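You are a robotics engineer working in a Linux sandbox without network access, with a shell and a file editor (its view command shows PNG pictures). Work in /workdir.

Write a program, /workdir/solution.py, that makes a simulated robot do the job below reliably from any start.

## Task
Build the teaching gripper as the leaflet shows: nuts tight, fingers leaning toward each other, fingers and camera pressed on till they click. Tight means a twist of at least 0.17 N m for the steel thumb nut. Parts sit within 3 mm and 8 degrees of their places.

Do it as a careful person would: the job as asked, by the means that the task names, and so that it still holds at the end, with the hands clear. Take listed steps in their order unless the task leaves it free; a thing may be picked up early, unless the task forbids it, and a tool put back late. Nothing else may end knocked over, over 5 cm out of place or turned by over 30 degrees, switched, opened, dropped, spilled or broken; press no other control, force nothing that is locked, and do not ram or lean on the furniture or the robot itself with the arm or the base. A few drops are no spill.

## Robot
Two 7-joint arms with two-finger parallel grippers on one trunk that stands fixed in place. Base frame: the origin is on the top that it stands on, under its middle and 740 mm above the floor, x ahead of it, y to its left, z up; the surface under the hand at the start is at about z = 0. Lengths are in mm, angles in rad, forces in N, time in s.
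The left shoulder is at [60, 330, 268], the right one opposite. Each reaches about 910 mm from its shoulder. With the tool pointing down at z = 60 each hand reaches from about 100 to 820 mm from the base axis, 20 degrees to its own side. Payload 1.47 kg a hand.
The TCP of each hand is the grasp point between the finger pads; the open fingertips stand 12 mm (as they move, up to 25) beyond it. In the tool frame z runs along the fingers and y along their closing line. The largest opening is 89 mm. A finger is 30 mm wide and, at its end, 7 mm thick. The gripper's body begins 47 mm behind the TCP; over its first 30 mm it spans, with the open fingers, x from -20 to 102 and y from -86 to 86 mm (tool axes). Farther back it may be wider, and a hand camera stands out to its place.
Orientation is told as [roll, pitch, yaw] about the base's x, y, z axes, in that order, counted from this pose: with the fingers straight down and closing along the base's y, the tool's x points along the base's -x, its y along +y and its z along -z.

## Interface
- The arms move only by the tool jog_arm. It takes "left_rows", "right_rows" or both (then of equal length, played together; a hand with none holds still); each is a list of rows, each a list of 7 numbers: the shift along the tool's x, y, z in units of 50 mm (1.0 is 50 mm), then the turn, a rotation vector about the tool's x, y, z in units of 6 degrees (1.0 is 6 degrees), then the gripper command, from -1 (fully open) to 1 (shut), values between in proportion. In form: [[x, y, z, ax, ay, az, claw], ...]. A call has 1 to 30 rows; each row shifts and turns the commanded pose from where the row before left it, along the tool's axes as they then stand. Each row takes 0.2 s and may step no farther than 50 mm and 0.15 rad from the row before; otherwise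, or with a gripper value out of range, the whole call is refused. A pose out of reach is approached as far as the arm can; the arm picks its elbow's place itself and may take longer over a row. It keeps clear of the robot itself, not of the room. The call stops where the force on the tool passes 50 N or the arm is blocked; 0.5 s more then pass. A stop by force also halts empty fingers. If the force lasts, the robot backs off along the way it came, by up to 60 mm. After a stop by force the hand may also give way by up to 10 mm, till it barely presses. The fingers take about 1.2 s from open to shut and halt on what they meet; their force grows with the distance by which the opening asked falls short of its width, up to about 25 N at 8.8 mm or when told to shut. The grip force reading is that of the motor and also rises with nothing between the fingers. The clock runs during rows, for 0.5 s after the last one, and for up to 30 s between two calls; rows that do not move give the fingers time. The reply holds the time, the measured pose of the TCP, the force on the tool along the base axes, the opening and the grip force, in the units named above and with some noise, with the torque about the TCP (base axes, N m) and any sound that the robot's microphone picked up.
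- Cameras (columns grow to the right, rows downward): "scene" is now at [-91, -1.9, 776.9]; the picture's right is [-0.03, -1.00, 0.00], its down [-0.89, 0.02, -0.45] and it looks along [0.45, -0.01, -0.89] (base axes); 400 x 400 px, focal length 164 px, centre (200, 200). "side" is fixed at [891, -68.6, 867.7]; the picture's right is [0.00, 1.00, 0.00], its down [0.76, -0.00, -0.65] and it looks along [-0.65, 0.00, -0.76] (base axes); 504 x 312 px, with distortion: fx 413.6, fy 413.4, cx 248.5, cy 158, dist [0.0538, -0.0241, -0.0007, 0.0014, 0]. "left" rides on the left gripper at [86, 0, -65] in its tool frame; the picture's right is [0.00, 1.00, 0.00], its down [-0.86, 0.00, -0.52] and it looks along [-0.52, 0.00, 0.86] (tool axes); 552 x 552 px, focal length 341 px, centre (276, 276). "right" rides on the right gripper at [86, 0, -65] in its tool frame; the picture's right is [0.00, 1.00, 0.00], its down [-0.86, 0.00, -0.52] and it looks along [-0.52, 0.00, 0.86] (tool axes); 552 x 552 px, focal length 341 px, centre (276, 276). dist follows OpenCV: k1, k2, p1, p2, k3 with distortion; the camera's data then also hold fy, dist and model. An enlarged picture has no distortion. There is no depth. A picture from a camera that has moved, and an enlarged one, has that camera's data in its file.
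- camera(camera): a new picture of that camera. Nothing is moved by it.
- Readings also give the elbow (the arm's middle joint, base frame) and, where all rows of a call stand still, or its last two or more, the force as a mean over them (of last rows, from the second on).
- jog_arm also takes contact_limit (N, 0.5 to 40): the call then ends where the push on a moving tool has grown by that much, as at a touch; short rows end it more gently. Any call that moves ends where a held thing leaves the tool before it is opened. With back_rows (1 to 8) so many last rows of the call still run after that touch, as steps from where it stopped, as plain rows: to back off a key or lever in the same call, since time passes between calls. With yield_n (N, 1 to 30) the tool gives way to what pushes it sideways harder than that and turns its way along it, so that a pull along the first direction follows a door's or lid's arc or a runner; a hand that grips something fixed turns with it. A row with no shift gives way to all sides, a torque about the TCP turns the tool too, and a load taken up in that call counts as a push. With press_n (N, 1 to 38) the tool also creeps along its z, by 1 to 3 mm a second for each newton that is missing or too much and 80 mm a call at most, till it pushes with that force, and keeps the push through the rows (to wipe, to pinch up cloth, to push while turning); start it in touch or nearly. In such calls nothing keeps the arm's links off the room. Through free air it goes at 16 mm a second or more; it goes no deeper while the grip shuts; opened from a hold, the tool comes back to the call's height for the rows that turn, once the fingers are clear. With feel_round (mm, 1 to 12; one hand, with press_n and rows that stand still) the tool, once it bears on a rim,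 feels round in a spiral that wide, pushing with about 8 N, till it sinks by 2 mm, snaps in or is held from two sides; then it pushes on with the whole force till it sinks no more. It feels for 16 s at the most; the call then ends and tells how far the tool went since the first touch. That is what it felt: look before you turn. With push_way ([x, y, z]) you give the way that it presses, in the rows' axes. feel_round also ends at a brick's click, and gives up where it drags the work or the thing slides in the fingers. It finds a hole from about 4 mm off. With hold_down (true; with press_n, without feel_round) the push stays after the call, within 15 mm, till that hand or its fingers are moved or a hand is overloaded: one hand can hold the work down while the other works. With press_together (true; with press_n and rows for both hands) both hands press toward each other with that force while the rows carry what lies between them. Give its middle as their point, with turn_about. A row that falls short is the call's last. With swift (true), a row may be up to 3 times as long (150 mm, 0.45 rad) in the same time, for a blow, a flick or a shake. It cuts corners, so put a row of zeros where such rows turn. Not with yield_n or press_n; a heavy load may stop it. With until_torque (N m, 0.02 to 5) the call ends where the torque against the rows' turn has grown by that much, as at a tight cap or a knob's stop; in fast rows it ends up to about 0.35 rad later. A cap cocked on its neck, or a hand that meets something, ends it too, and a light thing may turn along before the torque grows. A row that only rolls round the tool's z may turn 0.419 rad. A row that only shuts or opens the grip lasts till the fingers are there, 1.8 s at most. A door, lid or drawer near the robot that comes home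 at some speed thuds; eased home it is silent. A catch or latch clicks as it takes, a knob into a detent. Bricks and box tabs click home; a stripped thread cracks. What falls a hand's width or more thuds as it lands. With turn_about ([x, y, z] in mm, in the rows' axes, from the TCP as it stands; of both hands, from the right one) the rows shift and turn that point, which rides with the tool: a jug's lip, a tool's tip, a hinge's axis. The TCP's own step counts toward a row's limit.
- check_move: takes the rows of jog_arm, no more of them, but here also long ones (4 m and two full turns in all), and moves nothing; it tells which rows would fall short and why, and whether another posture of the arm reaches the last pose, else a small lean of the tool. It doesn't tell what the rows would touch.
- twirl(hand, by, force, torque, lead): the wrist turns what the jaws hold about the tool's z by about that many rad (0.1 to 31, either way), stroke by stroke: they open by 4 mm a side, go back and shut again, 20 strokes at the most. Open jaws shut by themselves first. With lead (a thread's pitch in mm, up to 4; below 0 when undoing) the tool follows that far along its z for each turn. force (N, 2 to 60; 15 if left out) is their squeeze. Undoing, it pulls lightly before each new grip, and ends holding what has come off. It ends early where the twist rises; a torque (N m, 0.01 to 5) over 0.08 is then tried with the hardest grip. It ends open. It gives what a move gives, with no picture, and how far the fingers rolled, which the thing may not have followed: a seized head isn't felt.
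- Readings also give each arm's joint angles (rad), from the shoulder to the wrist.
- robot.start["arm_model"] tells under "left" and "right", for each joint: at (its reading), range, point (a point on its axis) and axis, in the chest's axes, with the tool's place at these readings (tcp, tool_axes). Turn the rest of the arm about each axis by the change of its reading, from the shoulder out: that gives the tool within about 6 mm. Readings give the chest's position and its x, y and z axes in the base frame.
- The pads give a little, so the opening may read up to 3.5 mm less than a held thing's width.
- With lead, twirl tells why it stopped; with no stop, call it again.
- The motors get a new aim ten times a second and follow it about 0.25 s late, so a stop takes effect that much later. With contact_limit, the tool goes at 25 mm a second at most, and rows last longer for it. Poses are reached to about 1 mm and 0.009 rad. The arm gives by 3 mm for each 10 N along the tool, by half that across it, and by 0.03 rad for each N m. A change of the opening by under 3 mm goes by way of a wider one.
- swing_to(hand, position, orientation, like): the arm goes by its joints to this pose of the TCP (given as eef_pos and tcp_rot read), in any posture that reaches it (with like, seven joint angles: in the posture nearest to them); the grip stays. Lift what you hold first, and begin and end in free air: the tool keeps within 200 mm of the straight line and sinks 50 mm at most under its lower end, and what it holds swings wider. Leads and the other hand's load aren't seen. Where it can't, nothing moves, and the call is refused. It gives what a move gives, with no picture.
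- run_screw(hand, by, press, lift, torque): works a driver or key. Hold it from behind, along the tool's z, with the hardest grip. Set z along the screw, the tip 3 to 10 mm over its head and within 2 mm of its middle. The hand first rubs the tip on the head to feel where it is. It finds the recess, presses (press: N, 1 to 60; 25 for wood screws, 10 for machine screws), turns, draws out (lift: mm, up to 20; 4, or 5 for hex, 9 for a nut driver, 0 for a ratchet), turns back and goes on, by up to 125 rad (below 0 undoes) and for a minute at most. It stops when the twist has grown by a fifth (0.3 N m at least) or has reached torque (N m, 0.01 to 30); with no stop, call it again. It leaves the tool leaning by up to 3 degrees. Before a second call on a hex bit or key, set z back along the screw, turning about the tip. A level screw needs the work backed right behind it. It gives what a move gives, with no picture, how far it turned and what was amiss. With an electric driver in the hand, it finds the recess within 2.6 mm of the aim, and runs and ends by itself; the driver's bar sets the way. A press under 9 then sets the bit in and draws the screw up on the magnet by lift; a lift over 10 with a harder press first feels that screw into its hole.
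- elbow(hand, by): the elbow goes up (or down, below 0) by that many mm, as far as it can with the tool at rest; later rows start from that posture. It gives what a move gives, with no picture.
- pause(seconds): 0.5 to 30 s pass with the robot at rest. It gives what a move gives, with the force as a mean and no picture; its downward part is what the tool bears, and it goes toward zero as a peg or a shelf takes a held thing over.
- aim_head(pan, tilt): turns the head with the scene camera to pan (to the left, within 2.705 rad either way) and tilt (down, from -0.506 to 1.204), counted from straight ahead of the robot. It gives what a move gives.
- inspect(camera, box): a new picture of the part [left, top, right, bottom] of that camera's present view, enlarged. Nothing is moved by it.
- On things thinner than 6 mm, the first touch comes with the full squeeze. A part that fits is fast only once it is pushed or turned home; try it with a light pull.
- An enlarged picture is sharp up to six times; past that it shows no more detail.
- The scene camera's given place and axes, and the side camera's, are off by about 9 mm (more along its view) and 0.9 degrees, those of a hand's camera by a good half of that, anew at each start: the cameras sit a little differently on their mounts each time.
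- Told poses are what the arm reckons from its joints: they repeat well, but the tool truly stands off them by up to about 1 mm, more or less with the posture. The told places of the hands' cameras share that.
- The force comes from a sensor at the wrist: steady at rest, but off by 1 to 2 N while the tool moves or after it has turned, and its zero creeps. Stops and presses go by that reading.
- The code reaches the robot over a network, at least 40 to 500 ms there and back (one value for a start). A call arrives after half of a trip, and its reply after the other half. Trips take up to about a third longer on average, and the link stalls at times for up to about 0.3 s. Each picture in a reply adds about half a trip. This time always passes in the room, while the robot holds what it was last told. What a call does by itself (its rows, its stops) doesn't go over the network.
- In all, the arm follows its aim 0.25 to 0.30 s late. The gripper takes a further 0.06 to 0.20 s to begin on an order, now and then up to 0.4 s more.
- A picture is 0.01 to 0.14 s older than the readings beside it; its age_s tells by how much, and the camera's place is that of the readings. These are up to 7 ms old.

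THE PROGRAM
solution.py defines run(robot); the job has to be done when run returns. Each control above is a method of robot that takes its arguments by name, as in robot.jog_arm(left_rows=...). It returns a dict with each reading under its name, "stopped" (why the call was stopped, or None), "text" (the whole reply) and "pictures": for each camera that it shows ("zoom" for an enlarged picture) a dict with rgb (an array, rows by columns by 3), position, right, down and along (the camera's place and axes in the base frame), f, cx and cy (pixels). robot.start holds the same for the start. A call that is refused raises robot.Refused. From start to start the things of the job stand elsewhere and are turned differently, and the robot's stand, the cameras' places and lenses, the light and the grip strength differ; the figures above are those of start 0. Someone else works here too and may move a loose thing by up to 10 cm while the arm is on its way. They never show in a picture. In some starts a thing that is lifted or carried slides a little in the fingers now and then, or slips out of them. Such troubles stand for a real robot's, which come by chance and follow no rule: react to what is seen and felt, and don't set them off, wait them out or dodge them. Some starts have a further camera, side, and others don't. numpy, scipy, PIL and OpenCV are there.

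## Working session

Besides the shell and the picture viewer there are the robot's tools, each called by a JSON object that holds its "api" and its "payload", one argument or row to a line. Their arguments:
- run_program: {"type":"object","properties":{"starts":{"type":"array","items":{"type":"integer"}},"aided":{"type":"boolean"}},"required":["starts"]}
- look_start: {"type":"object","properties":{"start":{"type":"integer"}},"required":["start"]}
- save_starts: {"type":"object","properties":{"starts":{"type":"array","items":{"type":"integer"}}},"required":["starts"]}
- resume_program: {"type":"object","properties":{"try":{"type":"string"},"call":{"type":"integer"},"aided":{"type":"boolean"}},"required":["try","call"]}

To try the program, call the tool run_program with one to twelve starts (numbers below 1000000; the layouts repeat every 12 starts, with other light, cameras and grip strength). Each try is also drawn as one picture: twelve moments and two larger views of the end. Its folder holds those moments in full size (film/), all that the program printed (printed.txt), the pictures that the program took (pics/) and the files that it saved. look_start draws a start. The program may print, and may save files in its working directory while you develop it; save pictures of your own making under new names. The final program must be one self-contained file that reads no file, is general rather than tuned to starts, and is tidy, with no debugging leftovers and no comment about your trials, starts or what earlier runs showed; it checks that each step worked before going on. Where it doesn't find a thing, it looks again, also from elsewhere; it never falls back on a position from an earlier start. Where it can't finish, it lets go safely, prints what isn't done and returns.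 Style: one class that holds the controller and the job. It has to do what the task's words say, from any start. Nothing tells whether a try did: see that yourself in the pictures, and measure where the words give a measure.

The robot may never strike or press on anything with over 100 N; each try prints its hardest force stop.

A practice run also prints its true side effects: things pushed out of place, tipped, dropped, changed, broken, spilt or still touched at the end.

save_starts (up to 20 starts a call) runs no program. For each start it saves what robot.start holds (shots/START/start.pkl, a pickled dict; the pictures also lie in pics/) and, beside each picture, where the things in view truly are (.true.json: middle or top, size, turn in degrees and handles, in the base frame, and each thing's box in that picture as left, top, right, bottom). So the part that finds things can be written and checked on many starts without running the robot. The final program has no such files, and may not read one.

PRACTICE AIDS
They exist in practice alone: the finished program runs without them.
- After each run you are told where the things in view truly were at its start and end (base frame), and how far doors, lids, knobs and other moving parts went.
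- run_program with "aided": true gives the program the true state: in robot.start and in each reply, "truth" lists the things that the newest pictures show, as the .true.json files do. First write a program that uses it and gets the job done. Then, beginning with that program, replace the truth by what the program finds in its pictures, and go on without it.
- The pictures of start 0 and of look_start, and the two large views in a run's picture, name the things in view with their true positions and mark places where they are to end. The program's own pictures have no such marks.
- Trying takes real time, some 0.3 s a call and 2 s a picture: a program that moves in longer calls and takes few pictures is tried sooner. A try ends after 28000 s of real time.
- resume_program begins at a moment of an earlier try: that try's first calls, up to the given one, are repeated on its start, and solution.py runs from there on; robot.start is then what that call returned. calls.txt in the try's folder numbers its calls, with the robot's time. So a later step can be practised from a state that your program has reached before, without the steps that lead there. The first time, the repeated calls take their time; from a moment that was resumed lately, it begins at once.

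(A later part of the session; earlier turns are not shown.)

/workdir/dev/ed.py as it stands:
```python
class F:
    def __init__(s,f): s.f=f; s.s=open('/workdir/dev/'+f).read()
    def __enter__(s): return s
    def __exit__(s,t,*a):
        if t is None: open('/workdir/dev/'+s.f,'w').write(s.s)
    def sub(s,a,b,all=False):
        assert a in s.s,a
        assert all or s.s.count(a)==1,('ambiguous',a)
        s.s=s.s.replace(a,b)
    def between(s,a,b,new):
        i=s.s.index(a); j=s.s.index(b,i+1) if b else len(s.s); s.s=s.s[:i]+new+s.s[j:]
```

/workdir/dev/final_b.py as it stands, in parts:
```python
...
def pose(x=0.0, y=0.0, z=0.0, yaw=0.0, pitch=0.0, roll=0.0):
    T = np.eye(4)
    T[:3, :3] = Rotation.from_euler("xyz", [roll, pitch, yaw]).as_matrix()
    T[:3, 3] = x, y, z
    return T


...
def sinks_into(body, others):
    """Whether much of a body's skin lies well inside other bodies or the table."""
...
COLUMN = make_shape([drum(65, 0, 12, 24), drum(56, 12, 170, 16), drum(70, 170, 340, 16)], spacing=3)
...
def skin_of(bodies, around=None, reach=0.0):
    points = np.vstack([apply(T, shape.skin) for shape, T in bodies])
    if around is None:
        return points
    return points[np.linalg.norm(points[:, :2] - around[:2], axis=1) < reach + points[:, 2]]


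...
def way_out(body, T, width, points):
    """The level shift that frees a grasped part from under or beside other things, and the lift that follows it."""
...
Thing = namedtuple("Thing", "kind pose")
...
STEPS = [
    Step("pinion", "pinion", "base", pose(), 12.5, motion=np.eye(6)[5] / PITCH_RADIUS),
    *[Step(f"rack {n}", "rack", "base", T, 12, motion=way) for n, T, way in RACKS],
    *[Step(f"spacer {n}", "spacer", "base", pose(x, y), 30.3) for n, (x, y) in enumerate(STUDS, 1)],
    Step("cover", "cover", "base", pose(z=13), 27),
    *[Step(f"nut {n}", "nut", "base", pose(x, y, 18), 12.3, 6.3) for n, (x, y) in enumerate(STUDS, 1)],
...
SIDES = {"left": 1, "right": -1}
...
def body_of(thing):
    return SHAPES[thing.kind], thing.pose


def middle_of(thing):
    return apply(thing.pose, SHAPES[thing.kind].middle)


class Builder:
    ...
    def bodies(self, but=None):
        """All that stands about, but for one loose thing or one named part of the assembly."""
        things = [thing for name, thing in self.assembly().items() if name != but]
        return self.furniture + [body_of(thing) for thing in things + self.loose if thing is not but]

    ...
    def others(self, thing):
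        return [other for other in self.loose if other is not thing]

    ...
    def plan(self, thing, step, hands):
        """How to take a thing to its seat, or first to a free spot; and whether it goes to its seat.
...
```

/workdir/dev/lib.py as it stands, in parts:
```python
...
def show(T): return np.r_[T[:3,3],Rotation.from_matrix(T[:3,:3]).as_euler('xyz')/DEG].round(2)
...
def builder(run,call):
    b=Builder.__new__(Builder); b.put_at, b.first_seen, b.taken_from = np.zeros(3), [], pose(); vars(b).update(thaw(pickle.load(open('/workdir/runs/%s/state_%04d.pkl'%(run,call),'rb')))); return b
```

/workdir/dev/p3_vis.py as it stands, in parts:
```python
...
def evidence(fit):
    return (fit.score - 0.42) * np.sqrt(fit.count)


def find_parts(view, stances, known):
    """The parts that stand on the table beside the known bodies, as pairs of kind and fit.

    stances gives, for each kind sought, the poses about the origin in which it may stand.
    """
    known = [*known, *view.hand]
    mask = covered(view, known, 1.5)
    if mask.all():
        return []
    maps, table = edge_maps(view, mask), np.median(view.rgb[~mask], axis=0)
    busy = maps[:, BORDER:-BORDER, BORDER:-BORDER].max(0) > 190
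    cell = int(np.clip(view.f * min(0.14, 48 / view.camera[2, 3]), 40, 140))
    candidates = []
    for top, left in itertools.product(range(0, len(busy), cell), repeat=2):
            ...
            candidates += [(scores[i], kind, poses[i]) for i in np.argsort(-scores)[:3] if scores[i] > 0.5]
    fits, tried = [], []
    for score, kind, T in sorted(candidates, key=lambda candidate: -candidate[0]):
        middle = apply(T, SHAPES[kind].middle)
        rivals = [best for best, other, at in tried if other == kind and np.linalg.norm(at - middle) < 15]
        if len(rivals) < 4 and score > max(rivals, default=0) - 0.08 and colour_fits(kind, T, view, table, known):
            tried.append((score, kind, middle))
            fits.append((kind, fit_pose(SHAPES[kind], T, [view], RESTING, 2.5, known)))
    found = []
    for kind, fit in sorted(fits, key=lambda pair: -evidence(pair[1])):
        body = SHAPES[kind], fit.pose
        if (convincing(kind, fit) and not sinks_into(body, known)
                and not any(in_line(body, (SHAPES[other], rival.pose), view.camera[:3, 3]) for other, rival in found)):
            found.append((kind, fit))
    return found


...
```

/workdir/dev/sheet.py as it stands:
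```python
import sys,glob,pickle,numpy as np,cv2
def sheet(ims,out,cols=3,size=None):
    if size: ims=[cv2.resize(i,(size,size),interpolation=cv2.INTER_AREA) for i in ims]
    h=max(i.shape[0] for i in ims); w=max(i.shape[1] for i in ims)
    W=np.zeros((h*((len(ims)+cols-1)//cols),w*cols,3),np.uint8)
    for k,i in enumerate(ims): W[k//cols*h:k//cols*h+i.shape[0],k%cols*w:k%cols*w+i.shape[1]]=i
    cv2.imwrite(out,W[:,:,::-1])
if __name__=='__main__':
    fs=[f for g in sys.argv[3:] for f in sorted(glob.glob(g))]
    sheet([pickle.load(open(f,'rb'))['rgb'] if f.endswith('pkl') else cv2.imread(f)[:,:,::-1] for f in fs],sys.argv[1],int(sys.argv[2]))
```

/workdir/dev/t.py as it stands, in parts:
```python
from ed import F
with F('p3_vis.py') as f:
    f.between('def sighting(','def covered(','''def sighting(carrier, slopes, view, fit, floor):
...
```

```bash
cd /workdir; for d in runs/02[0-5]*; do n=$(ls $d | grep -c state_); [ $n -gt 0 ] && echo -n "$(basename $d):$n "; done; echo; cat dev/t_move.py; cat dev/p4_arm.py; nproc
```

```text
020_start64:17 020_start65:20 020_start66:17 020_start67:17 020_start68:20 020_start69:17 020_start70:17 020_start71:18 020_start72:17 020_start73:18 020_start74:8 020_start75:18 021_start74:18 021_start76:18 021_start77:17 021_start78:17 021_start79:17 021_start80:19 021_start81:18 021_start82:15 021_start83:17 021_start84:19 021_start85:17 021_start87:19 022_start84:1 023_start84:1 
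from lib import *
import time,re
rng=np.random.default_rng(int(sys.argv[1]))
S=[]
for d in sorted(glob.glob('/workdir/runs/017*'))+['/workdir/runs/019_start46']:
    if d.endswith('017_start46'): continue
    seen=set()
    for f in sorted(glob.glob(d+'/state_*.pkl')):
        c=int(f[-8:-4]); b=builder(d.split('/')[-1],c)
        n=len(b.built)
        if n<len(STEPS) and n not in seen: seen.add(n); S.append((d.split('/')[-1],c,n))
print(len(S),flush=True)
total=0
for it in range(int(sys.argv[2])):
    run,c,n=S[rng.integers(len(S))]; b=builder(run,c); step=STEPS[n]
    for a in b.arms.values(): a.barred.clear()
    things=sorted((t for t in b.loose if t.kind==step.kind),key=b.urgency,reverse=True)
    if not things: continue
    th=things[0]; b.loose=b.others(th)
    soft=skin_of(b.bodies()[3:])
    for _ in range(30):
        a=rng.uniform(0,2*np.pi); r=rng.uniform(50,100); w=rng.normal()*.2
        path=[pose(s*r*np.cos(a),s*r*np.sin(a))@th.pose@pose(yaw=s*w) for s in (.5,.75,1)]
        if min(distance([(SHAPES[th.kind],T)],soft) for T in path)>8: break
    else: continue
    new=Thing(th.kind,path[-1]); total+=1
    hard=distance([body_of(new)],skin_of(b.bodies()[:3]),200); m=middle_of(new)
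    col=np.hypot(m[0]-60,abs(m[1])-330); pole=np.hypot(*m[:2])
    if col>150 and pole>150 and distance([body_of(new)],soft,100)>25 and m[0]<520: continue
    b.loose.append(new); t=time.time()
    plan,direct=b.plan(new,step,SIDES)
    print(total,run,c,step.name,m.round(),'col %.0f pole %.0f soft %.0f'%(col,pole,distance([body_of(new)],soft,100)),'NOPLAN' if plan is None else '%s %s %.1f'%(direct,plan.hand,plan.cost),'%.0fs'%(time.time()-t),flush=True)
# ---------------------------------------------------------------- the arms' kinematics

# barred lists the poses of the hand that the arm turned out not to reach.
Arm = namedtuple("Arm", "axes points tool limits barred")


def joint_motions(axes, points, angles):
    """For rows of joint angles, the rigid motion of each link: an array of rows x joints x 4 x 4."""
    angles = np.atleast_2d(angles)
    motion, out = np.tile(np.eye(4), (len(angles), 1, 1)), []
    for axis, point, angle in zip(axes, points, angles.T):
        turn = np.tile(np.eye(4), (len(angles), 1, 1))
        turn[:, :3, :3] = Rotation.from_rotvec(angle[:, None] * axis).as_matrix()
        turn[:, :3, 3] = point - turn[:, :3, :3] @ point
        motion = motion @ turn
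        out.append(motion)
    return np.stack(out, 1)


def make_arm(model, chest):
    """The arm with all joints at zero, in the base frame."""
    axes, points = unit(np.array(model["axis"])) @ chest[:3, :3].T, apply(chest, model["point"])
    tool = pose(*model["tcp"])
    tool[:3, :3] = Rotation.from_matrix(np.array(model["tool_axes"]).T).as_matrix()
    back = joint_motions(axes, points, -np.array(model["at"]))[0]
    return Arm(np.einsum("nij,nj->ni", back[:, :3, :3], axes), np.array([apply(*both) for both in zip(back, points)]),
               back[6] @ chest @ tool, np.array(model["range"]), [])


def angle_about(axis, a, b):
    return np.arctan2((np.cross(a, b) * axis).sum(-1), (a * b).sum(-1))


def postures(arm, tool, margin=0.1):
    """All joint angles, in steps of the last joint, that put the tool at this pose."""
    def frames(first, second):
        third = unit(np.cross(first, second))
        return np.stack([first, np.cross(third, first), third], -1)

    shoulder, wrist = arm.points[0], np.r_[arm.points[4], 1]
    q = np.zeros((2 * 119, 7))
    q[:, 6] = np.tile(np.linspace(*(arm.limits[6] + [margin, -margin]), 119), 2)
    last = tool @ inverse(arm.tool) @ joint_motions(arm.axes[6:], arm.points[6:], -q[:, 6:])[:, 0]
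    span, hinge = (last @ wrist)[:, :3] - shoulder, last[:, :3, :3] @ arm.axes[5]
    bends = np.linspace(3.3, 0.42, 200)
    spans = (joint_motions(arm.axes[3:4], arm.points[3:4], bends[:, None])[:, 0] @ wrist)[:, :3] - shoulder
    q[:, 3] = np.interp(np.linalg.norm(span, axis=1), np.linalg.norm(spans, axis=1), bends)
    bent = joint_motions(arm.axes[3:4], arm.points[3:4], q[:, 3:4])[:, 0]
    span0, forearm0, span = unit((bent @ wrist)[:, :3] - shoulder), bent[:, :3, :3] @ arm.axes[4], unit(span)
    aside = unit(np.cross(hinge, span))
    ahead = np.cross(aside, hinge)
    cosine = (forearm0 * span0).sum(1) / (ahead * span).sum(1)
    sine = np.sqrt(np.maximum(1 - cosine ** 2, 0)) * np.repeat([1, -1], 119)
    forearm = ahead * cosine[:, None] + aside * sine[:, None]
    upper = frames(span, forearm) @ frames(span0, forearm0).transpose(0, 2, 1)
    valid = (np.abs(cosine) < 1) & (q[:, 3] > 0.55)
    out = []
    for side in (1, -1):
        second = side * unit(np.cross(arm.axes[0], upper @ arm.axes[2]))
        q[:, 0] = angle_about(arm.axes[0], arm.axes[1], second)
        q[:, 1] = angle_about(second, arm.axes[2], upper @ arm.axes[2])
        q[:, 2] = angle_about(upper @ arm.axes[2], second, upper @ arm.axes[1])
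        q[:, 4] = angle_about(forearm, upper @ arm.axes[5], hinge)
        q[:, 5] = angle_about(hinge, forearm * np.sign(arm.axes[4] @ arm.axes[6]), last[:, :3, :3] @ arm.axes[6])
        out.append(q[valid & (joint_room(arm, q) > margin - 1e-9).all(1)])
    return np.vstack(out)


def body_room(arm, q):
    """For each posture, how far the hand and forearm keep from their shoulder, the head's pole and the other arm."""
    motions = joint_motions(arm.axes, arm.points, q)
    elbow, wrist = ((motions[:, 3] @ np.r_[arm.points[i], 1])[:, :3] for i in (3, 4))
    camera, palm, flange = ((motions[:, 6] @ arm.tool @ [x, 0, z, 1])[:, :3]
                            for x, z in ((40, -80), (0, -120), (0, -235)))
    balls = np.array([camera, palm, flange, wrist, 0.7 * wrist + 0.3 * elbow, 0.4 * wrist + 0.6 * elbow])
    other = balls - arm.points[0] * [1, -1, 1]
    other[..., 2] = np.minimum(other[..., 2], 0)
    rooms = [np.linalg.norm(balls[2:] - arm.points[0], axis=2) - 124, np.linalg.norm(balls[2:, :, :2], axis=2) - 87,
             np.linalg.norm(other, axis=2) - 200]
    return np.vstack(rooms).min(0)


def column_room(arm, T, opening):
    """How much nearer the robot would let the fingertips, links and camera come to the foot of either arm."""
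    jaws = [[0, side * (opening / 2 + out), z] for out, z in ((4, -25), (31, 60)) for side in (1, -1)]
    x, y, z = apply(T, jaws + [[-78, 0, 65]]).T
    return (np.hypot(x - arm.points[0, 0], abs(y) - abs(arm.points[0, 1])) - np.minimum(78 + 0.75 * z, 98)).min()


def joint_room(arm, q):
    """How far the joints are from their ends; the elbow's fold is left to body_room."""
    return np.minimum(q - arm.limits[:, 0], arm.limits[:, 1] + np.eye(7)[3] - q)


def posture_costs(arm, q):
    """How awkward each posture is: twisted out of the arm's plane, near a joint's end or stretched."""
    return (0.7 * q[:, 2] ** 2 + 0.4 * q[:, 4] ** 2 + 0.08 * q[:, 0] ** 2 + 0.03 * q[:, 6] ** 2
            + 8 * (np.maximum(0.5 - joint_room(arm, q), 0) ** 2).sum(1) + 3 * np.maximum(1.6 - q[:, 3], 0) ** 2)


def best_posture(arm, T, near=None):
    """The easiest posture for a pose of the hand, or the one nearest to given angles, and its cost."""
    q = postures(arm, T @ DOWN)
    room = body_room(arm, q) if len(q) else np.zeros(0)
    q, room = q[room > 0], room[room > 0]
    if not len(q):
        return None, np.inf
    costs = posture_costs(arm, q)
    best = (costs if near is None else ((q - near) ** 2).sum(1)).argmin()
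    return q[best], costs[best] + max(1.5 - room[best] / 40, 0) ** 2 + sum(likeness(T, other) for other in arm.barred)


def likeness(A, B):
    """How alike two poses of the hand are in the wrist's place, in the hand's place and in its turn."""
    wrist, hand = apply(A, 300 * UP) - apply(B, 300 * UP), difference(A, B) / np.repeat([70, 1], 3)
    return 2.5 * np.exp(-wrist @ wrist / 60 ** 2) + 1.5 * np.exp(-hand @ hand)


def reaching_cost(arm, T):
    """How awkward it is to reach a pose and, with a leaning hand, to draw back from it."""
    poses = [T, raised(T @ pose(z=75), 50)] if tilt_of(T) > 25 * DEG else [T]
    return max(best_posture(arm, each)[1] for each in poses)


def twirling_cost(arm, T):
    """How badly a pose suits strokes of the last joint."""
    q, cost = best_posture(arm, T)
    return cost if q is None else cost + (q[6] - 0.4) ** 2


def hand_poses(arm, q):
    return joint_motions(arm.axes, arm.points, q)[:, 6] @ arm.tool @ DOWN


def joint_slopes(arm, q):
    """The step that the hand takes for each rad of each joint, as six rows by seven columns."""
    still, *turned = hand_poses(arm, q + 1e-4 * np.eye(8, 7, -1))
    return np.transpose([difference(T, still) for T in turned]) / 1e-4


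2
```

```bash
cd /workdir/dev; cat > t_105b.py <<'E'
from lib import *
import time
for f in sorted(glob.glob('/workdir/runs/021_start81/state_*.pkl')):
    b=builder('021_start81',int(f[-8:-4]))
    if len(b.built)==2: break
print(f,[(t.kind,middle_of(t).round()) for t in b.loose if t.kind=='rack'],[show(t.pose) for t in b.loose if t.kind=='rack'])
th=[t for t in b.loose if t.kind=='rack'][0]; b.loose=b.others(th)
new=Thing('rack',pose(140,262,0)); print(middle_of(new)); b.loose.append(new)
t=time.time(); plan,direct=b.plan(new,STEPS[2],SIDES); print(time.time()-t)
print(plan and (plan.cost,plan.hand,show(plan.pick),plan.grasp.width,direct))
if plan:
    print(way_out(body_of(new),plan.pick,plan.grasp.width,skin_of(b.bodies(but=new),new.pose[:3,3],130)))
E
python t_105b.py
```

```text
/workdir/runs/021_start81/state_0122.pkl [('rack', array([151., 247.,  20.]))] [array([168.64, 212.87,   0.09,   0.04,   0.02,   8.15])]
[127.    298.344  20.   ]
5.411858797073364
(np.float64(8.314544497801567), 'left', array([140.  , 247.04,  37.91,   0.  , -30.  ,  90.  ]), 16, True)
(array([30.311, 17.5  ,  0.   ]), array([ -0.   , -30.   ,  51.962]))
```

```bash
cd /workdir; for s in 100 101 104 107 109 110; do echo "== $s"; grep -n "twirl\|swing" runs/026_start$s/calls.txt | awk '{print $1,$2,$4}' | cut -d: -f2 | tr '\n' ';'; tail -1 runs/026_start$s/calls.txt; done; ls runs/026_start110/pics/*.png | wc -l;  ls runs/026_start100/pics/*.png | wc -l
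```

```text
== 100
334 1011.2 twirl;335 1073.5 twirl;336 1108.2 twirl;369 1244.6 twirl;370 1304.8 twirl;371 1337.8 twirl;406 1467.0 twirl;407 1527.0 twirl;408 1600.8 twirl;442 1734.6 twirl;443 1795.0 twirl;444 1828.8 twirl;593 2162.7 s elbow
== 101
336 888.1 twirl;337 947.5 twirl;338 981.6 twirl;391 1159.0 twirl;392 1220.7 twirl;393 1255.7 twirl;429 1382.2 twirl;430 1442.8 twirl;431 1476.4 twirl;467 1603.0 twirl;468 1663.4 twirl;469 1697.5 twirl;612 1983.3 s jog_arm
== 104
331 900.4 twirl;332 961.0 twirl;333 1038.7 twirl;366 1164.0 twirl;367 1225.3 twirl;368 1259.2 twirl;405 1391.8 twirl;406 1453.0 twirl;407 1520.0 twirl;408 1556.8 twirl;445 1685.7 twirl;446 1745.5 twirl;447 1804.7 twirl;626 2216.4 s elbow
== 107
338 932.4 twirl;339 992.7 twirl;340 1037.8 twirl;378 1167.7 twirl;379 1228.3 twirl;380 1262.1 twirl;414 1387.5 twirl;415 1448.2 twirl;416 1494.1 twirl;448 1615.4 twirl;449 1677.5 twirl;450 1712.5 twirl;616 2093.3 s elbow
== 109
318 851.9 twirl;319 911.3 twirl;320 944.5 twirl;352 1069.6 twirl;353 1130.1 twirl;354 1163.8 twirl;426 1381.2 twirl;427 1442.0 twirl;428 1516.3 twirl;465 1645.5 twirl;466 1714.8 twirl;467 1776.4 twirl;620 2096.1 s jog_arm
== 110
329 892.9 twirl;330 955.3 twirl;331 990.8 twirl;365 1117.4 twirl;366 1178.2 twirl;367 1211.5 twirl;470 1520.0 twirl;471 1580.5 twirl;472 1642.3 twirl;473 1705.4 twirl;482 1798.9 twirl;483 1810.7 twirl;654 2449.7 twirl;655 2511.7 twirl;656 2560.4 twirl;799 2848.1 s elbow
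164
125
```

View /workdir/runs/026_start110/film.png

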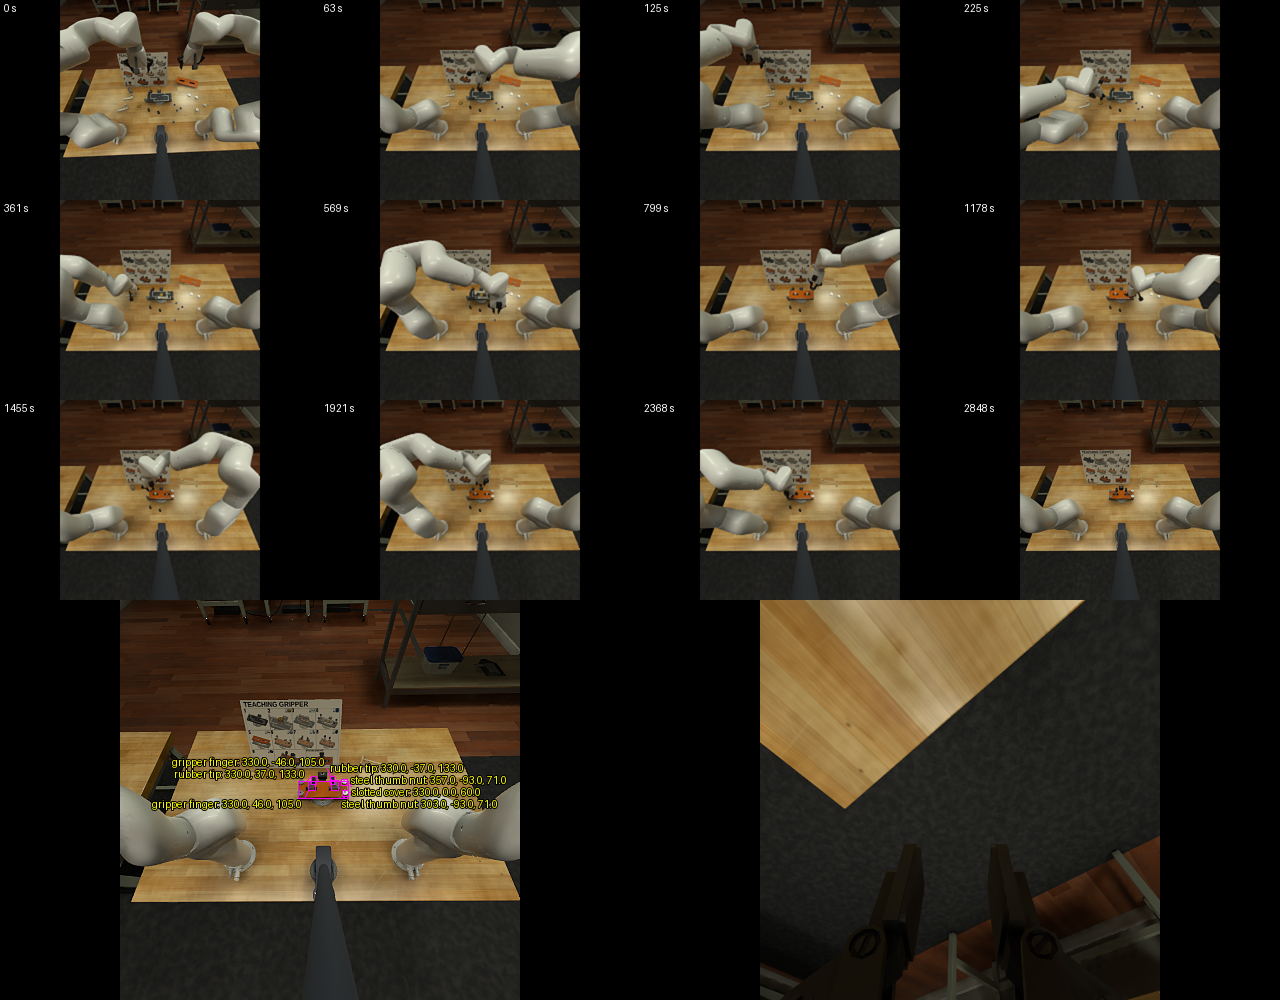

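```bash
cd /workdir/dev; mkdir -p old7; cp p[1-6]_*.py old7/; sed -n 600,818p p6_job.py; cat mk.py
```

```text
        spot = self.free_spot(Thing(kind, self.aim @ in_hand), self.hand)
        best_hold = hold_finder(arm, kind, handy_poses(arm, kind, spot, laid_at(kind, pose()), bodies), bodies)
        hold = best_hold(Grasp(inverse(in_hand), self.width, self.width + 8, 0), 15)[1]
        self.set_down(raised(laid_at(kind, self.aim @ in_hand, spot), 9) if hold is None else hold @ in_hand)

    def fits_at(self, goal):
        return hand_clearance(goal, self.width, skin_of(self.bodies())) > -1 and self.reaches(goal)

    # ------------------------------------------------------------ fitting parts

    def measure_held(self):
        """Measures how the part sits in the jaws, in a frame that has their faces and the vertical as its plane."""
        (kind, expected), T = self.held, self.told()
        shape, level = SHAPES[kind], pose(pitch=np.arctan2(-T[2, 0], T[2, 2]))
        view = self.look(at=apply(T @ expected, shape.middle), size=2 * radius_of(shape) + 24)
        view = view._replace(camera=level @ self.mounts[self.hand], hand=hand_bodies(level, self.opening()))
        fit = held_fit(kind, level @ expected, apply(level, pinch_point(shape, expected, self.width)), view)
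        self.held = Thing(kind, inverse(level) @ fit.pose)

    def sight(self, step, view=None, height=0.0):
        """The fit of a step's part in its seat. Of a part that moves with the racks, it tells how far they slid."""
        shape, others = SHAPES[step.kind], self.bodies(but=step.name)
        view = view or self.look(at=apply(self.seat(step), shape.middle), size=2 * radius_of(shape) + 60)
        teeth = self.slide + np.array([-2.6, 0, 2.6])
        slides = range(-18, 19, 3) if step.motion[1] else teeth if step.motion.any() else (0,)
        fit = max((fit_pose(shape, raised(self.seat(step, slide), height), [view], [1, 1.5, 0.5, 0.004, 0.004, 0.05],
                            1.5, others) for slide in slides), key=evidence)
        if fit.score < PARTS[step.kind].close_score or fit.count < 25:
            return None
        if step.motion.any():
            off = difference(inverse(self.bases[self.hand]) @ fit.pose, step.seat)
            self.slide = off @ step.motion / (step.motion @ step.motion)
        return fit

    def measure_seat(self, step):
        """The pose of the step's seat as the working hand sees it from where it stands."""
        on_base = step.support == "base"
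        view = self.look(at=self.seat(step)[:3, 3], size=max(110, 3 * radius_of(SHAPES[step.kind])) if on_base else 80)
        if step.motion.any() and self.built:
            self.sight(self.built.get(step.support, STEPS[0]), view)
        support = self.assembly()[step.support]
        spread = [0.5, 0.5, 0.5, 0.002, 0.002, 0.002] if on_base else [0.8, 1, 0.4, 0.005, 0.005, 0.01]
        fit = fit_pose(*body_of(support), [view], spread, 1.5, self.bodies(but=step.support))
        return fit.pose @ inverse(support.pose) @ self.seat(step) if fit.score > 0.3 else self.seat(step)

    def place(self, step, plan):
        """Brings the held part over its seat, lines it up by sight, fits it and sees that it stays there."""
        turn = min(symmetries(step.kind), key=lambda S: np.linalg.norm(
            difference(self.seat(step) @ S @ inverse(self.held.pose), plan.place)[3:]))
        above = raised(plan.place, step.entry + (34 if step.kind == "rack" else 22))
        for aside in (0, -0.8, 0.8, 0) if self.travel(above, plan.place) else ():
            if not self.still_holds():
                return False
            seat = self.measure_seat(step)
            self.measure_held()
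            goal = seat @ turn @ inverse(self.held.pose)
            if not self.fits_at(raised(goal, step.rest)):
                break
            self.settle(raised(goal @ pose(aside), step.entry + 3))
            if self.insert(step, goal):
                self.release(step, goal)
                return self.confirm(step, step.rest)
            self.jog(raised(self.aim, above[2, 3] - self.aim[2, 3]), step=5)
        if self.still_holds():
            self.put_back()
        return False

    def insert(self, step, goal):
        """Lowers the held part into its seat, feeling round where it bears on a rim; tells whether it is home."""
        def gap():
            return self.told()[2, 3] - goal[2, 3] - step.rest

        def lower():
            self.jog(raised(self.aim, -gap() - 4), step=1 if long else 2, contact_limit=3 if long else 5)

        self.heard, seat, long = "", goal @ self.held.pose, step.kind in LONG
        lower()
        for gently in (True, True, long, long):
            before = gap()
            if before > 2.2 and not self.lost_load():
                self.feel_round(gently)
                if 2.2 < gap() < before - 1.5:
                    lower()
        if step.kind in CLICKING:
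            for force in (10, 18, 28):
                if "snap" not in self.heard and not self.lost_load():
                    self.jog(raised(self.aim, -force / 2), step=1, contact_limit=force)
            return "snap" in self.heard
        if self.lost_load() or gap() > 2.2:
            return False
        if long:
            self.measure_held()
        return not long or tilt_of(inverse(seat) @ self.told() @ self.held.pose) < 3 * DEG

    def feel_round(self, gently):
        """Moves the held part about under a downward push, so that it slips in beside a rim."""
        down = (-UP @ (self.aim @ DOWN)[:3, :3]).tolist()
        if gently:
            t = np.linspace(0, 1, 31)[1:, None]
            sways = np.sin(2 * np.pi * t * [3, 2, 0, 0, 0, 1.5]) * [1, 0.6, 0, 0, 0, 0.6 * DEG]
            path = [nudged(self.aim, sway) for sway in sways * np.minimum(2.6 * t + 0.6, 10 * (1 - t))]
            self.play(self.rows_through(path), press_n=3, push_way=down)
        else:
            self.play(np.zeros((5, 6)), press_n=10, feel_round=3, push_way=down)
        self.aim = self.told()

    def release(self, step, goal):
        """Lets go of a seated part, after sliding it back to its place if it moves with the racks."""
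        way = self.bases[self.hand][:3, :3] @ step.motion[:3]
        off = self.slide + (self.told() - goal)[:3, 3] @ way
        if way.any() and abs(off) > 0.9:
            self.jog(pose(*(0.3 * UP - off * way)) @ self.aim, step=2, contact_limit=12)
        self.let_go()

    def confirm(self, step, height):
        """Checks by sight, from several sides if need be, that a step's part stands this high above its seat."""
        thing, views = Thing(step.kind, raised(self.seat(step), height)), []
        self.built.pop(step.name, None)
        while len(views) < 3 and (not views or self.face(thing, 200, unlike=views)):
            views.append(self.look(at=middle_of(thing), size=2 * radius_of(SHAPES[step.kind]) + 60))
            if self.sight(step, views[-1], height):
                self.built[step.name] = step
                return True
        self.fallen[step.kind] = middle_of(thing)
        self.search(step.kind)
        return False

    def racks_agree(self):
        """Checks that both racks stand equally far out. If the second is a tooth off, it counts as loose again."""
        first, second = (self.assembly()[name] for name in ("rack 1", "rack 2"))
        slide = self.slide
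        if not (self.face(first, 200) and self.sight(self.built["rack 1"])) or abs(self.slide - slide) < 4:
            return True
        del self.built["rack 2"]
        self.loose.append(second)
        self.fallen["rack"] = middle_of(second)
        return False

    def reach_round(self, T, opening):
        """Lowers the open jaws round a built part, to this pose."""
        self.set_opening(opening)
        if self.travel(raised(T, 45), T):
            self.settle(raised(T, 25))
            self.jog(raised(self.aim, -25), step=4, contact_limit=6)
        return self.is_at(T, 3)

    def tighten(self, step):
        """Screws down the nut that stands on its stud; tells whether it is down and took the torque."""
        arm, width, height = self.arms[self.hand], GRIPS["nut"][0].width, step.rest
        for torque in (0.25, 0.22, 0.2):
            middle = apply(self.seat(step), [0, 0, height + 5 + fingertip(width)])
            grip = min((pose(*middle, yaw * DEG) for yaw in range(0, 360, 30)), key=lambda T: twirling_cost(arm, T))
            stopped, rolled = not self.reach_round(grip, width + 11), 0.0
            for _ in range(4):
                if not stopped:
                    reply = self.call("twirl", hand=self.hand, by=31, torque=torque, lead=THREAD_LEAD)
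                    stopped, rolled = reply["stopped"], rolled + reply.get("fingers rolled", 0.0)
            self.aim = self.told()
            self.let_go()
            if "torque asked for" in str(stopped):
                return self.confirm(step, 0)
            arm.barred.append(grip)
            height = max(height - THREAD_LEAD * rolled / (2 * np.pi), 0)
        return False

    def centre_fingers(self):
        """Checks that both fingers stand at their places, and moves them there by closing the jaws on a tip."""
        off = []
        for step in [step for step in STEPS if step.kind == "tip"] * 3:
            grips = [self.seat(step, 0) @ pose(z=10 + fingertip(17), yaw=yaw) for yaw in (0, np.pi)]
            grip = min(grips, key=lambda T: best_posture(self.arms[self.hand], T)[1]
                       - hand_clearance(T, 40, skin_of(self.furniture)))
            seen = self.travel(raised(grip, 70), grip) and self.sight(step)
            off.append(abs(self.slide) if seen else np.inf)
            if len(off) > 1 and max(off[-2:]) < 1.3:
                break
            if seen and off[-1] >= 1.3 and len(off) < 5:
                if self.reach_round(grip, 27 + 2 * off[-1]):
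                    self.set_opening(15)
                self.width = 17
                self.let_go()
        return max(off[-2:]) < 2.5

    def bring(self, step, attempt):
        """Gets a part into the step's seat, unless one has fallen right into it; tells whether one is there."""
        seated = self.nearest(step.kind, middle_of(Thing(step.kind, raised(self.seat(step), step.rest))), 1.8)
        if seated:
            self.loose = self.others(seated)
            return self.face(seated, 200) and self.confirm(step, step.rest)
        plan = self.fetch(step, attempt)
        return plan is not None and self.place(step, plan)

    def do_step(self, step):
        for arm in self.arms.values():
            arm.barred.clear()
        for attempt in range(14):
            if not any(thing.kind == step.kind for thing in self.loose) and not self.search(step.kind):
                if step.kind in self.fallen:
                    break
                self.fallen[step.kind] = None
                continue
            if self.bring(step, attempt // 4) and (step.name != "rack 2" or self.racks_agree()):
                return step.kind != "nut" or self.tighten(step)
        return False

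    def build(self):
        """Does the steps in their order, as far as they succeed; gives the names of what is not done."""
        steps = list(STEPS)
        if self.prepare():
            while steps and self.do_step(steps[0]):
                steps.pop(0)
        undone = [step.name for step in steps] or ([] if self.centre_fingers() else ["centring the fingers"])
        self.park()
        return undone


def run(robot):
    undone = Builder(robot).build()
    print("Not done: " + ", ".join(undone) if undone else "The gripper is built.")
"""mk.py [final] | [extra.py] [state.pkl]"""
import sys,glob,base64,zlib,re
src=''.join(open(f).read() for f in sorted(glob.glob('/workdir/dev/p[0-9]_*.py')))
if 'final' not in sys.argv:
    res=None
    for a in sys.argv[1:]:
        if a.endswith('.pkl'): res=(int(re.search(r'state_(\d+)',a)[1]),base64.b64encode(zlib.compress(open(a,'rb').read())).decode())
    src+=open('/workdir/dev/wrap.py').read()+'\nRESUME = %r\n'%(res,)
    for a in sys.argv[1:]:
        if a.endswith('.py'): src+=open(a).read()
compile(src,'solution.py','exec')
open('/workdir/solution.py','w').write(src)
```

```bash
cd /workdir/dev; python - <<'E'
from ed import F
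with F('p3_vis.py') as f:
    f.sub('''    stances gives, for each kind sought, the poses about the origin in which it may stand.
    """''','''    stances gives, for each kind sought, the poses about the origin in which it may stand.
    A part may reach over the flat rim of an arm's foot.
    """''')
    f.sub('''    found = []
    for kind, fit in sorted(fits, key=lambda pair: -evidence(pair[1])):''','''    found, solid = [], [body for body in known if body[0] is not COLUMN]
    for kind, fit in sorted(fits, key=lambda pair: -evidence(pair[1])):''')
    f.sub('not sinks_into(body, known)','not sinks_into(body, solid)')
E
diff p3_vis.py old7/p3_vis.py; python mk.py
```

```text
312d311
<     A part may reach over the flat rim of an arm's foot.
338c337
<     found, solid = [], [body for body in known if body[0] is not COLUMN]
---
>     found = []
341c340
<         if (convincing(kind, fit) and not sinks_into(body, solid)
---
>         if (convincing(kind, fit) and not sinks_into(body, known)
```

{"api": "run_program", "payload": {
  "starts": [105,110],
  "aided": true
}}

```text
start 105: the program ran to its end; ended at 1932 s after 597 calls; force stops 0; side effects: none; picture: runs/027_start105/film.png
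truly, at the start (base frame, mm): brass pinion middle [160.0, 59.0, 6.0], turned -84.0 degrees; toothed rack middle [151.0, 246.0, 20.0], turned -82.0 degrees; toothed rack middle [340.0, 260.0, 20.0], turned -115.0 degrees; spacer middle [117.0, -92.0, 7.0], turned -126.0 degrees; spacer middle [185.0, -147.0, 7.0], turned -92.0 degrees; spacer middle [163.0, -43.0, 7.0], turned -101.0 degrees; spacer middle [386.0, -174.0, 7.0], turned -129.0 degrees; slotted cover middle [525.0, -286.0, 19.0], turned -85.0 degrees; rubber tip middle [262.0, 34.0, 12.0], turned -121.0 degrees; rubber tip middle [227.0, 105.0, 12.0], turned -132.0 degrees; steel thumb nut middle [204.0, -296.0, 8.0], turned -95.0 degrees; steel thumb nut middle [191.0, -343.0, 8.0], turned -107.0 degrees; steel thumb nut middle [398.0, -273.0, 8.0], turned -73.0 degrees; steel thumb nut middle [402.0, -355.0, 8.0], turned -126.0 degrees; gripper finger middle [387.0, 174.0, 34.0], turned -47.0 degrees; gripper finger middle [425.0, 265.0, 34.0], turned -106.0 degrees
truly, at the end (base frame, mm): brass pinion middle [330.0, 0.0, 51.0], turned -39.0 degrees; toothed rack middle [343.0, 13.0, 65.0], turned 90.0 degrees; toothed rack middle [317.0, -14.0, 65.0], turned -90.0 degrees; spacer middle [302.0, -93.0, 51.0], turned -128.0 degrees; spacer middle [357.0, 93.0, 51.0], turned -51.0 degrees; spacer middle [357.0, -94.0, 51.0], turned -83.0 degrees; spacer middle [303.0, 94.0, 51.0], turned -58.0 degrees; slotted cover middle [330.0, 0.0, 60.0], turned -90.0 degrees; rubber tip middle [330.0, 37.0, 133.0], turned 90.0 degrees; rubber tip middle [330.0, -37.0, 133.0], turned 90.0 degrees; steel thumb nut middle [303.0, 93.0, 71.0], turned -134.0 degrees; steel thumb nut middle [357.0, 93.0, 71.0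], turned -142.0 degrees; steel thumb nut middle [303.0, -93.0, 71.0], turned -36.0 degrees; steel thumb nut middle [357.0, -93.0, 71.0], turned -38.0 degrees; gripper finger middle [330.0, -46.0, 105.0], turned -90.0 degrees; gripper finger middle [330.0, 45.0, 105.0], turned 90.0 degrees
undone: []
built 17 t 1931.7 calls 597 cpu 278

start 110: the program ran to its end; ended at 2137 s after 598 calls; force stops 0; side effects: none; picture: runs/027_start110/film.png
truly, at the start (base frame, mm): brass pinion middle [277.0, 185.0, 6.0], turned -110.0 degrees; toothed rack middle [256.0, 327.0, 20.0], turned -74.0 degrees; toothed rack middle [365.0, 291.0, 20.0], turned -83.0 degrees; spacer middle [118.0, -107.0, 7.0], turned -72.0 degrees; spacer middle [271.0, -131.0, 7.0], turned -114.0 degrees; spacer middle [235.0, -181.0, 7.0], turned -74.0 degrees; spacer middle [215.0, -146.0, 7.0], turned -103.0 degrees; slotted cover middle [508.0, -280.0, 19.0], turned -111.0 degrees; rubber tip middle [230.0, 96.0, 12.0], turned -71.0 degrees; rubber tip middle [203.0, 13.0, 12.0], turned -67.0 degrees; steel thumb nut middle [213.0, -317.0, 8.0], turned -121.0 degrees; steel thumb nut middle [252.0, -395.0, 8.0], turned -68.0 degrees; steel thumb nut middle [361.0, -277.0, 8.0], turned -100.0 degrees; steel thumb nut middle [334.0, -339.0, 8.0], turned -77.0 degrees; gripper finger middle [313.0, 117.0, 34.0], turned -86.0 degrees; gripper finger middle [426.0, 275.0, 34.0], turned -116.0 degrees
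truly, at the end (base frame, mm): brass pinion middle [330.0, 0.0, 51.0], turned -115.0 degrees; toothed rack middle [317.0, -14.0, 65.0], turned -90.0 degrees; toothed rack middle [343.0, 14.0, 65.0], turned 90.0 degrees; spacer middle [303.0, -93.0, 51.0], turned 135.0 degrees; spacer middle [303.0, 92.0, 51.0], turned -5.0 degrees; spacer middle [357.0, -93.0, 51.0], turned -58.0 degrees; spacer middle [358.0, 93.0, 51.0], turned -122.0 degrees; slotted cover middle [330.0, 0.0, 60.0], turned -90.0 degrees; rubber tip middle [330.0, -37.0, 133.0], turned -90.0 degrees; rubber tip middle [330.0, 37.0, 133.0], turned 90.0 degrees; steel thumb nut middle [357.0, -93.0, 71.0], turned -92.0 degrees; steel thumb nut middle [303.0, -93.0, 71.0], turned 16.0 degrees; steel thumb nut middle [357.0, 93.0, 71.0], turned -60.0 degrees; steel thumb nut middle [303.0, 93.0, 71.0], turned -56.0 degrees; gripper finger middle [330.0, 46.0, 105.0], turned 90.0 degrees; gripper finger middle [330.0, -46.0, 105.0], turned -90.0 degrees
undone: []
built 17 t 2136.6 calls 598 cpu 289
```

```bash
cd /workdir/dev; python an.py '027*' | cut -c1-260 | head -40; grep -n "rack" ../runs/027_start105/log.txt | cut -c1-170 | sed -n 1,40p
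```

```text
== 027_start105 feel: rack2 spacer2
    posture x2
== 027_start110 feel: spacer4
    posture x2
75:    LOOSE [('rack', 343, 261), ('rack', 153, 248), ('spacer', 386, -174), ('nut', 203, -296), ('spacer', 185, -146), ('nut', 397, -272), ('nut', 401, -355), ('finger',
126:  LOOSE [('rack', 343, 261), ('rack', 153, 248), ('spacer', 387, -175), ('nut', 203, -296), ('spacer', 184, -148), ('nut', 397, -272), ('nut', 401, -355), ('finger', 
190:  >do_step rack 1
191:    >bring rack 1 0
192:      >fetch rack 1 0
193:        >plan (rack, [338.9 222.2 0.1 0.1 0.0 -25.1]) rack 1 {left,right}
195:        >face (rack, [338.9 222.2 0.1 0.1 0.0 -25.1]) 252.34 [338.9 222.2 35.5 -0.1 -0.0 154.9]
200:        >review view (rack, [338.9 222.2 0.1 0.1 0.0 -25.1])
202:        >plan (rack, [337.8 222.0 -0.0 -0.0 0.0 -24.3]) rack 1 (left)
204:        >pick (rack, [337.8 222.0 -0.0 -0.0 0.0 -24.3]) Plan(1.5 left g[0.0 0.0 35.4 0.0 0.0 180.0] w16 pick[337.8 222.0 35.4 0.0 -0.0 155.7] place[330.4 -50.5 80.3 -
209:               truth [('rack', [340.0, 260.0, 20.0], -115.0, 0)]
210:          FIT20 pick rack Fit([337.5 221.7 0.3 0.0 0.1 -24.7] sc 0.64 seen 0.99 n 1363) moved [-0.27 -0.26  0.29] [ 0.07  0.03 -0.48]
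211:          FIT21 pick rack Fit([337.6 221.6 0.5 0.0 0.1 -24.7] sc 0.74 seen 0.98 n 669) moved [ 0.1  -0.11  0.2 ] [0.01 0.06 0.  ]
220:      >place rack 1 Plan(1.5 left g[0.0 0.0 35.4 0.0 0.0 180.0] w16 pick[337.8 222.0 35.4 0.0 -0.0 155.7] place[330.4 -50.5 80.3 -0.0 0.0 -179.9])
225:        >measure_seat rack 1
227:               truth [('rack', [317.0, -14.0, 110.0], -90.0, 0)]
233:               truth [('rack', [317.0, -14.0, 110.0], -90.0, 0)]
234:          FIT24 held_fit rack Fit([0.0 -0.1 -35.3 0.1 0.2 179.8] sc 0.82 seen 0.71 n 460) moved [-0.25 -0.08  0.17] [-0.14 -0.38 -0.21]
239:        >insert rack 1 [330.5 -50.5 80.2 0.1 0.4 -179.7]
243:                 truth [('rack', [317.0, -14.0, 65.0], -90.0, 0)]
244:            FIT25 held_fit rack Fit([-0.3 -0.1 -35.3 0.2 -0.2 179.9] sc 0.57 seen 0.71 n 461) moved [-0.17 -0.06  0.03] [-0.08  0.19  0.12]
246:        >release rack 1 [330.5 -50.5 80.2 0.1 0.4 -179.7]
250:        >confirm rack 1 0.00
252:               truth [('rack', [317.0, -14.0, 65.0], -90.0, 0)]
253:          FIT26 sight rack Fit([330.4 -50.5 45.4 0.1 0.1 0.0] sc 0.76 seen 0.81 n 538) moved [-0.03  0.    0.44] [ 0.1   0.08 -0.09]
258:  >do_step rack 2
259:    >bring rack 2 0
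260:      >fetch rack 2 0
261:        >plan (rack, [170.9 214.2 0.0 0.0 0.0 8.0]) rack 2 {left,right}
263:        >face (rack, [170.9 214.2 0.0 0.0 0.0 8.0]) 252.34 [172.0 206.3 39.9 0.0 -22.0 98.0]
268:        >review view (rack, [170.9 214.2 0.0 0.0 0.0 8.0])
269:        >plan (rack, [169.0 213.0 0.1 0.0 0.0 8.1]) rack 2 (left)
271:        >pick (rack, [169.0 213.0 0.1 0.0 0.0 8.1]) Plan(4.3 left g[-0.0 -8.0 39.8 0.0 -22.0 90.0] w16 pick[170.2 205.0 39.9 0.0 -22.0 98.1] place[330.2 57.5 84.8 0.0
277:          FIT27 pick rack Fit([169.2 212.9 0.2 0.1 0.0 8.3] sc 0.69 seen 0.98 n 1315) moved [ 0.2  -0.07  0.09] [0.08 0.03 0.23]
278:          FIT28 pick rack Fit([169.3 212.5 0.4 0.2 0.0 8.3] sc 0.76 seen 0.96 n 590) moved [ 0.09 -0.37  0.24] [ 0.05 -0.02 -0.  ]
287:      >place rack 2 Plan(4.3 left g[-0.0 -8.0 39.8 0.0 -22.0 90.0] w16 pick[170.2 205.0 39.9 0.0 -22.0 98.1] place[330.2 57.5 84.8 0.0 -22.0 -89.9])
293:        >measure_seat rack 2
302:          FIT31 held_fit rack Fit([8.0 -0.1 -39.4 -0.5 -0.3 -89.8] sc 0.86 seen 0.30 n 197) moved [-0.45 -0.11  0.19] [-0.32  0.38  0.17]
308:        >insert rack 2 [330.1 57.9 84.6 0.3 -22.4 -90.2]
314:            FIT32 held_fit rack Fit([8.8 -0.0 -39.3 0.6 -0.1 -90.0] sc 0.80 seen 0.30 n 197) moved [ 0.2   0.08 -0.02] [ 0.21 -0.33 -0.13]
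```

```bash
cd /workdir; python - <<'E'
import glob,os
from PIL import Image,ImageDraw
run='026_start110'
fs=sorted(glob.glob(f'runs/{run}/pics/*.png'),key=lambda f:int(os.path.basename(f).split('_')[0]))
fs=[f for f in fs if not os.path.basename(f).startswith('000')]
calls=[l.split() for l in open(f'runs/{run}/calls.txt')]
pc=[int(c[0]) for c in calls if c[3] in('camera','inspect')]
print(len(fs),len(pc))
sel=[(c,f) for c,f in zip(pc,fs) if 367<c<660]
W=160
sheet=Image.new('RGB',(W*9,W*((len(sel)+8)//9)))
for i,(c,f) in enumerate(sel):
    im=Image.open(f).convert('RGB').resize((W,W),Image.LANCZOS); ImageDraw.Draw(im).text((2,2),f'{c} '+os.path.basename(f)[:-4],fill='cyan'); sheet.paste(im,(W*(i%9),W*(i//9)))
sheet.save('pics/a.png')
E
```

```text
160 160
```

View /workdir/pics/a.png

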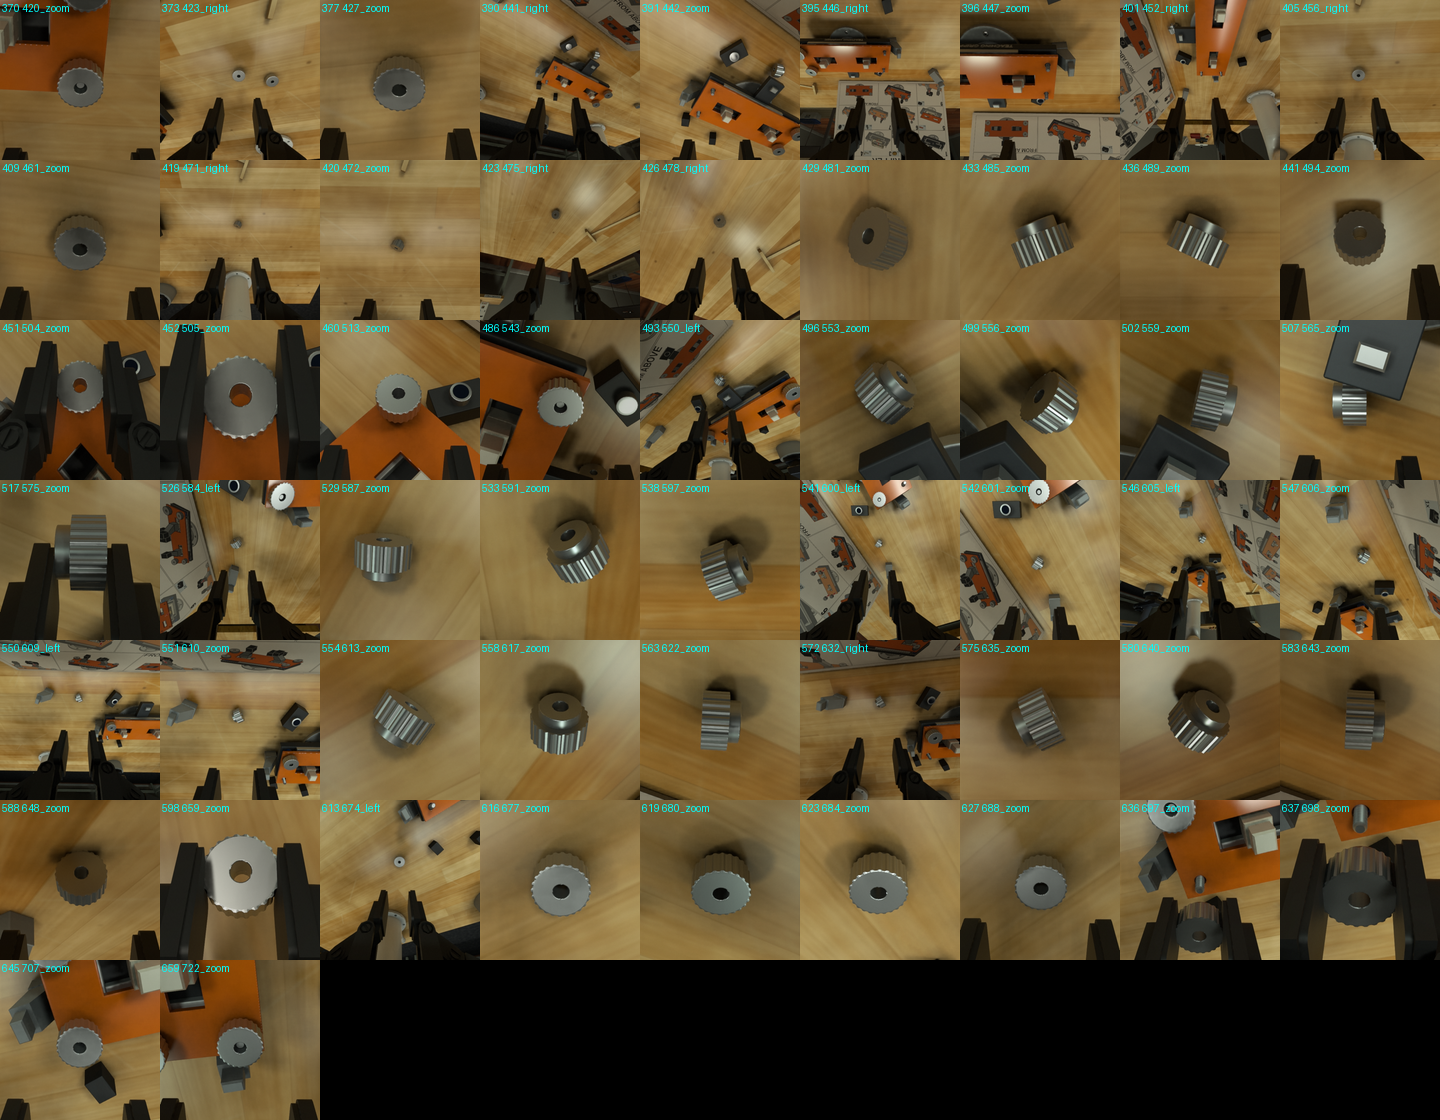

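```bash
cd /workdir/dev; ls ../runs/027_start105 | grep state_ | head -5; grep -n -B2 -A14 "RESUME" wrap.py | head -60
```

```text
state_0072.pkl
state_0098.pkl
state_0124.pkl
state_0156.pkl
state_0180.pkl
128-    p = _Proxy(robot)
129-    try:
130:        if RESUME:
131-            b = Builder.__new__(Builder); b.put_at, b.first_seen, b.taken_from = np.zeros(3), [], pose()
132:            vars(b).update(_thaw(_pk.loads(_zl.decompress(_b64.b64decode(RESUME[1])))))
133:            b.robot, b.state = p, dict(robot.start); _N["call"] = RESUME[0]
134-        else:
135-            b = Builder(p)
136-        p.b = _N["b"] = b
137-        print("undone:", MAIN(b) if "MAIN" in globals() else b.build())
138-        print("built", len(b.built), "t", b.state["time"], "calls", _N["call"], "cpu %.0f" % _tm.process_time())
139-    except Exception:
140-        _log(_tb.format_exc()); print(_tb.format_exc()[-600:])
```

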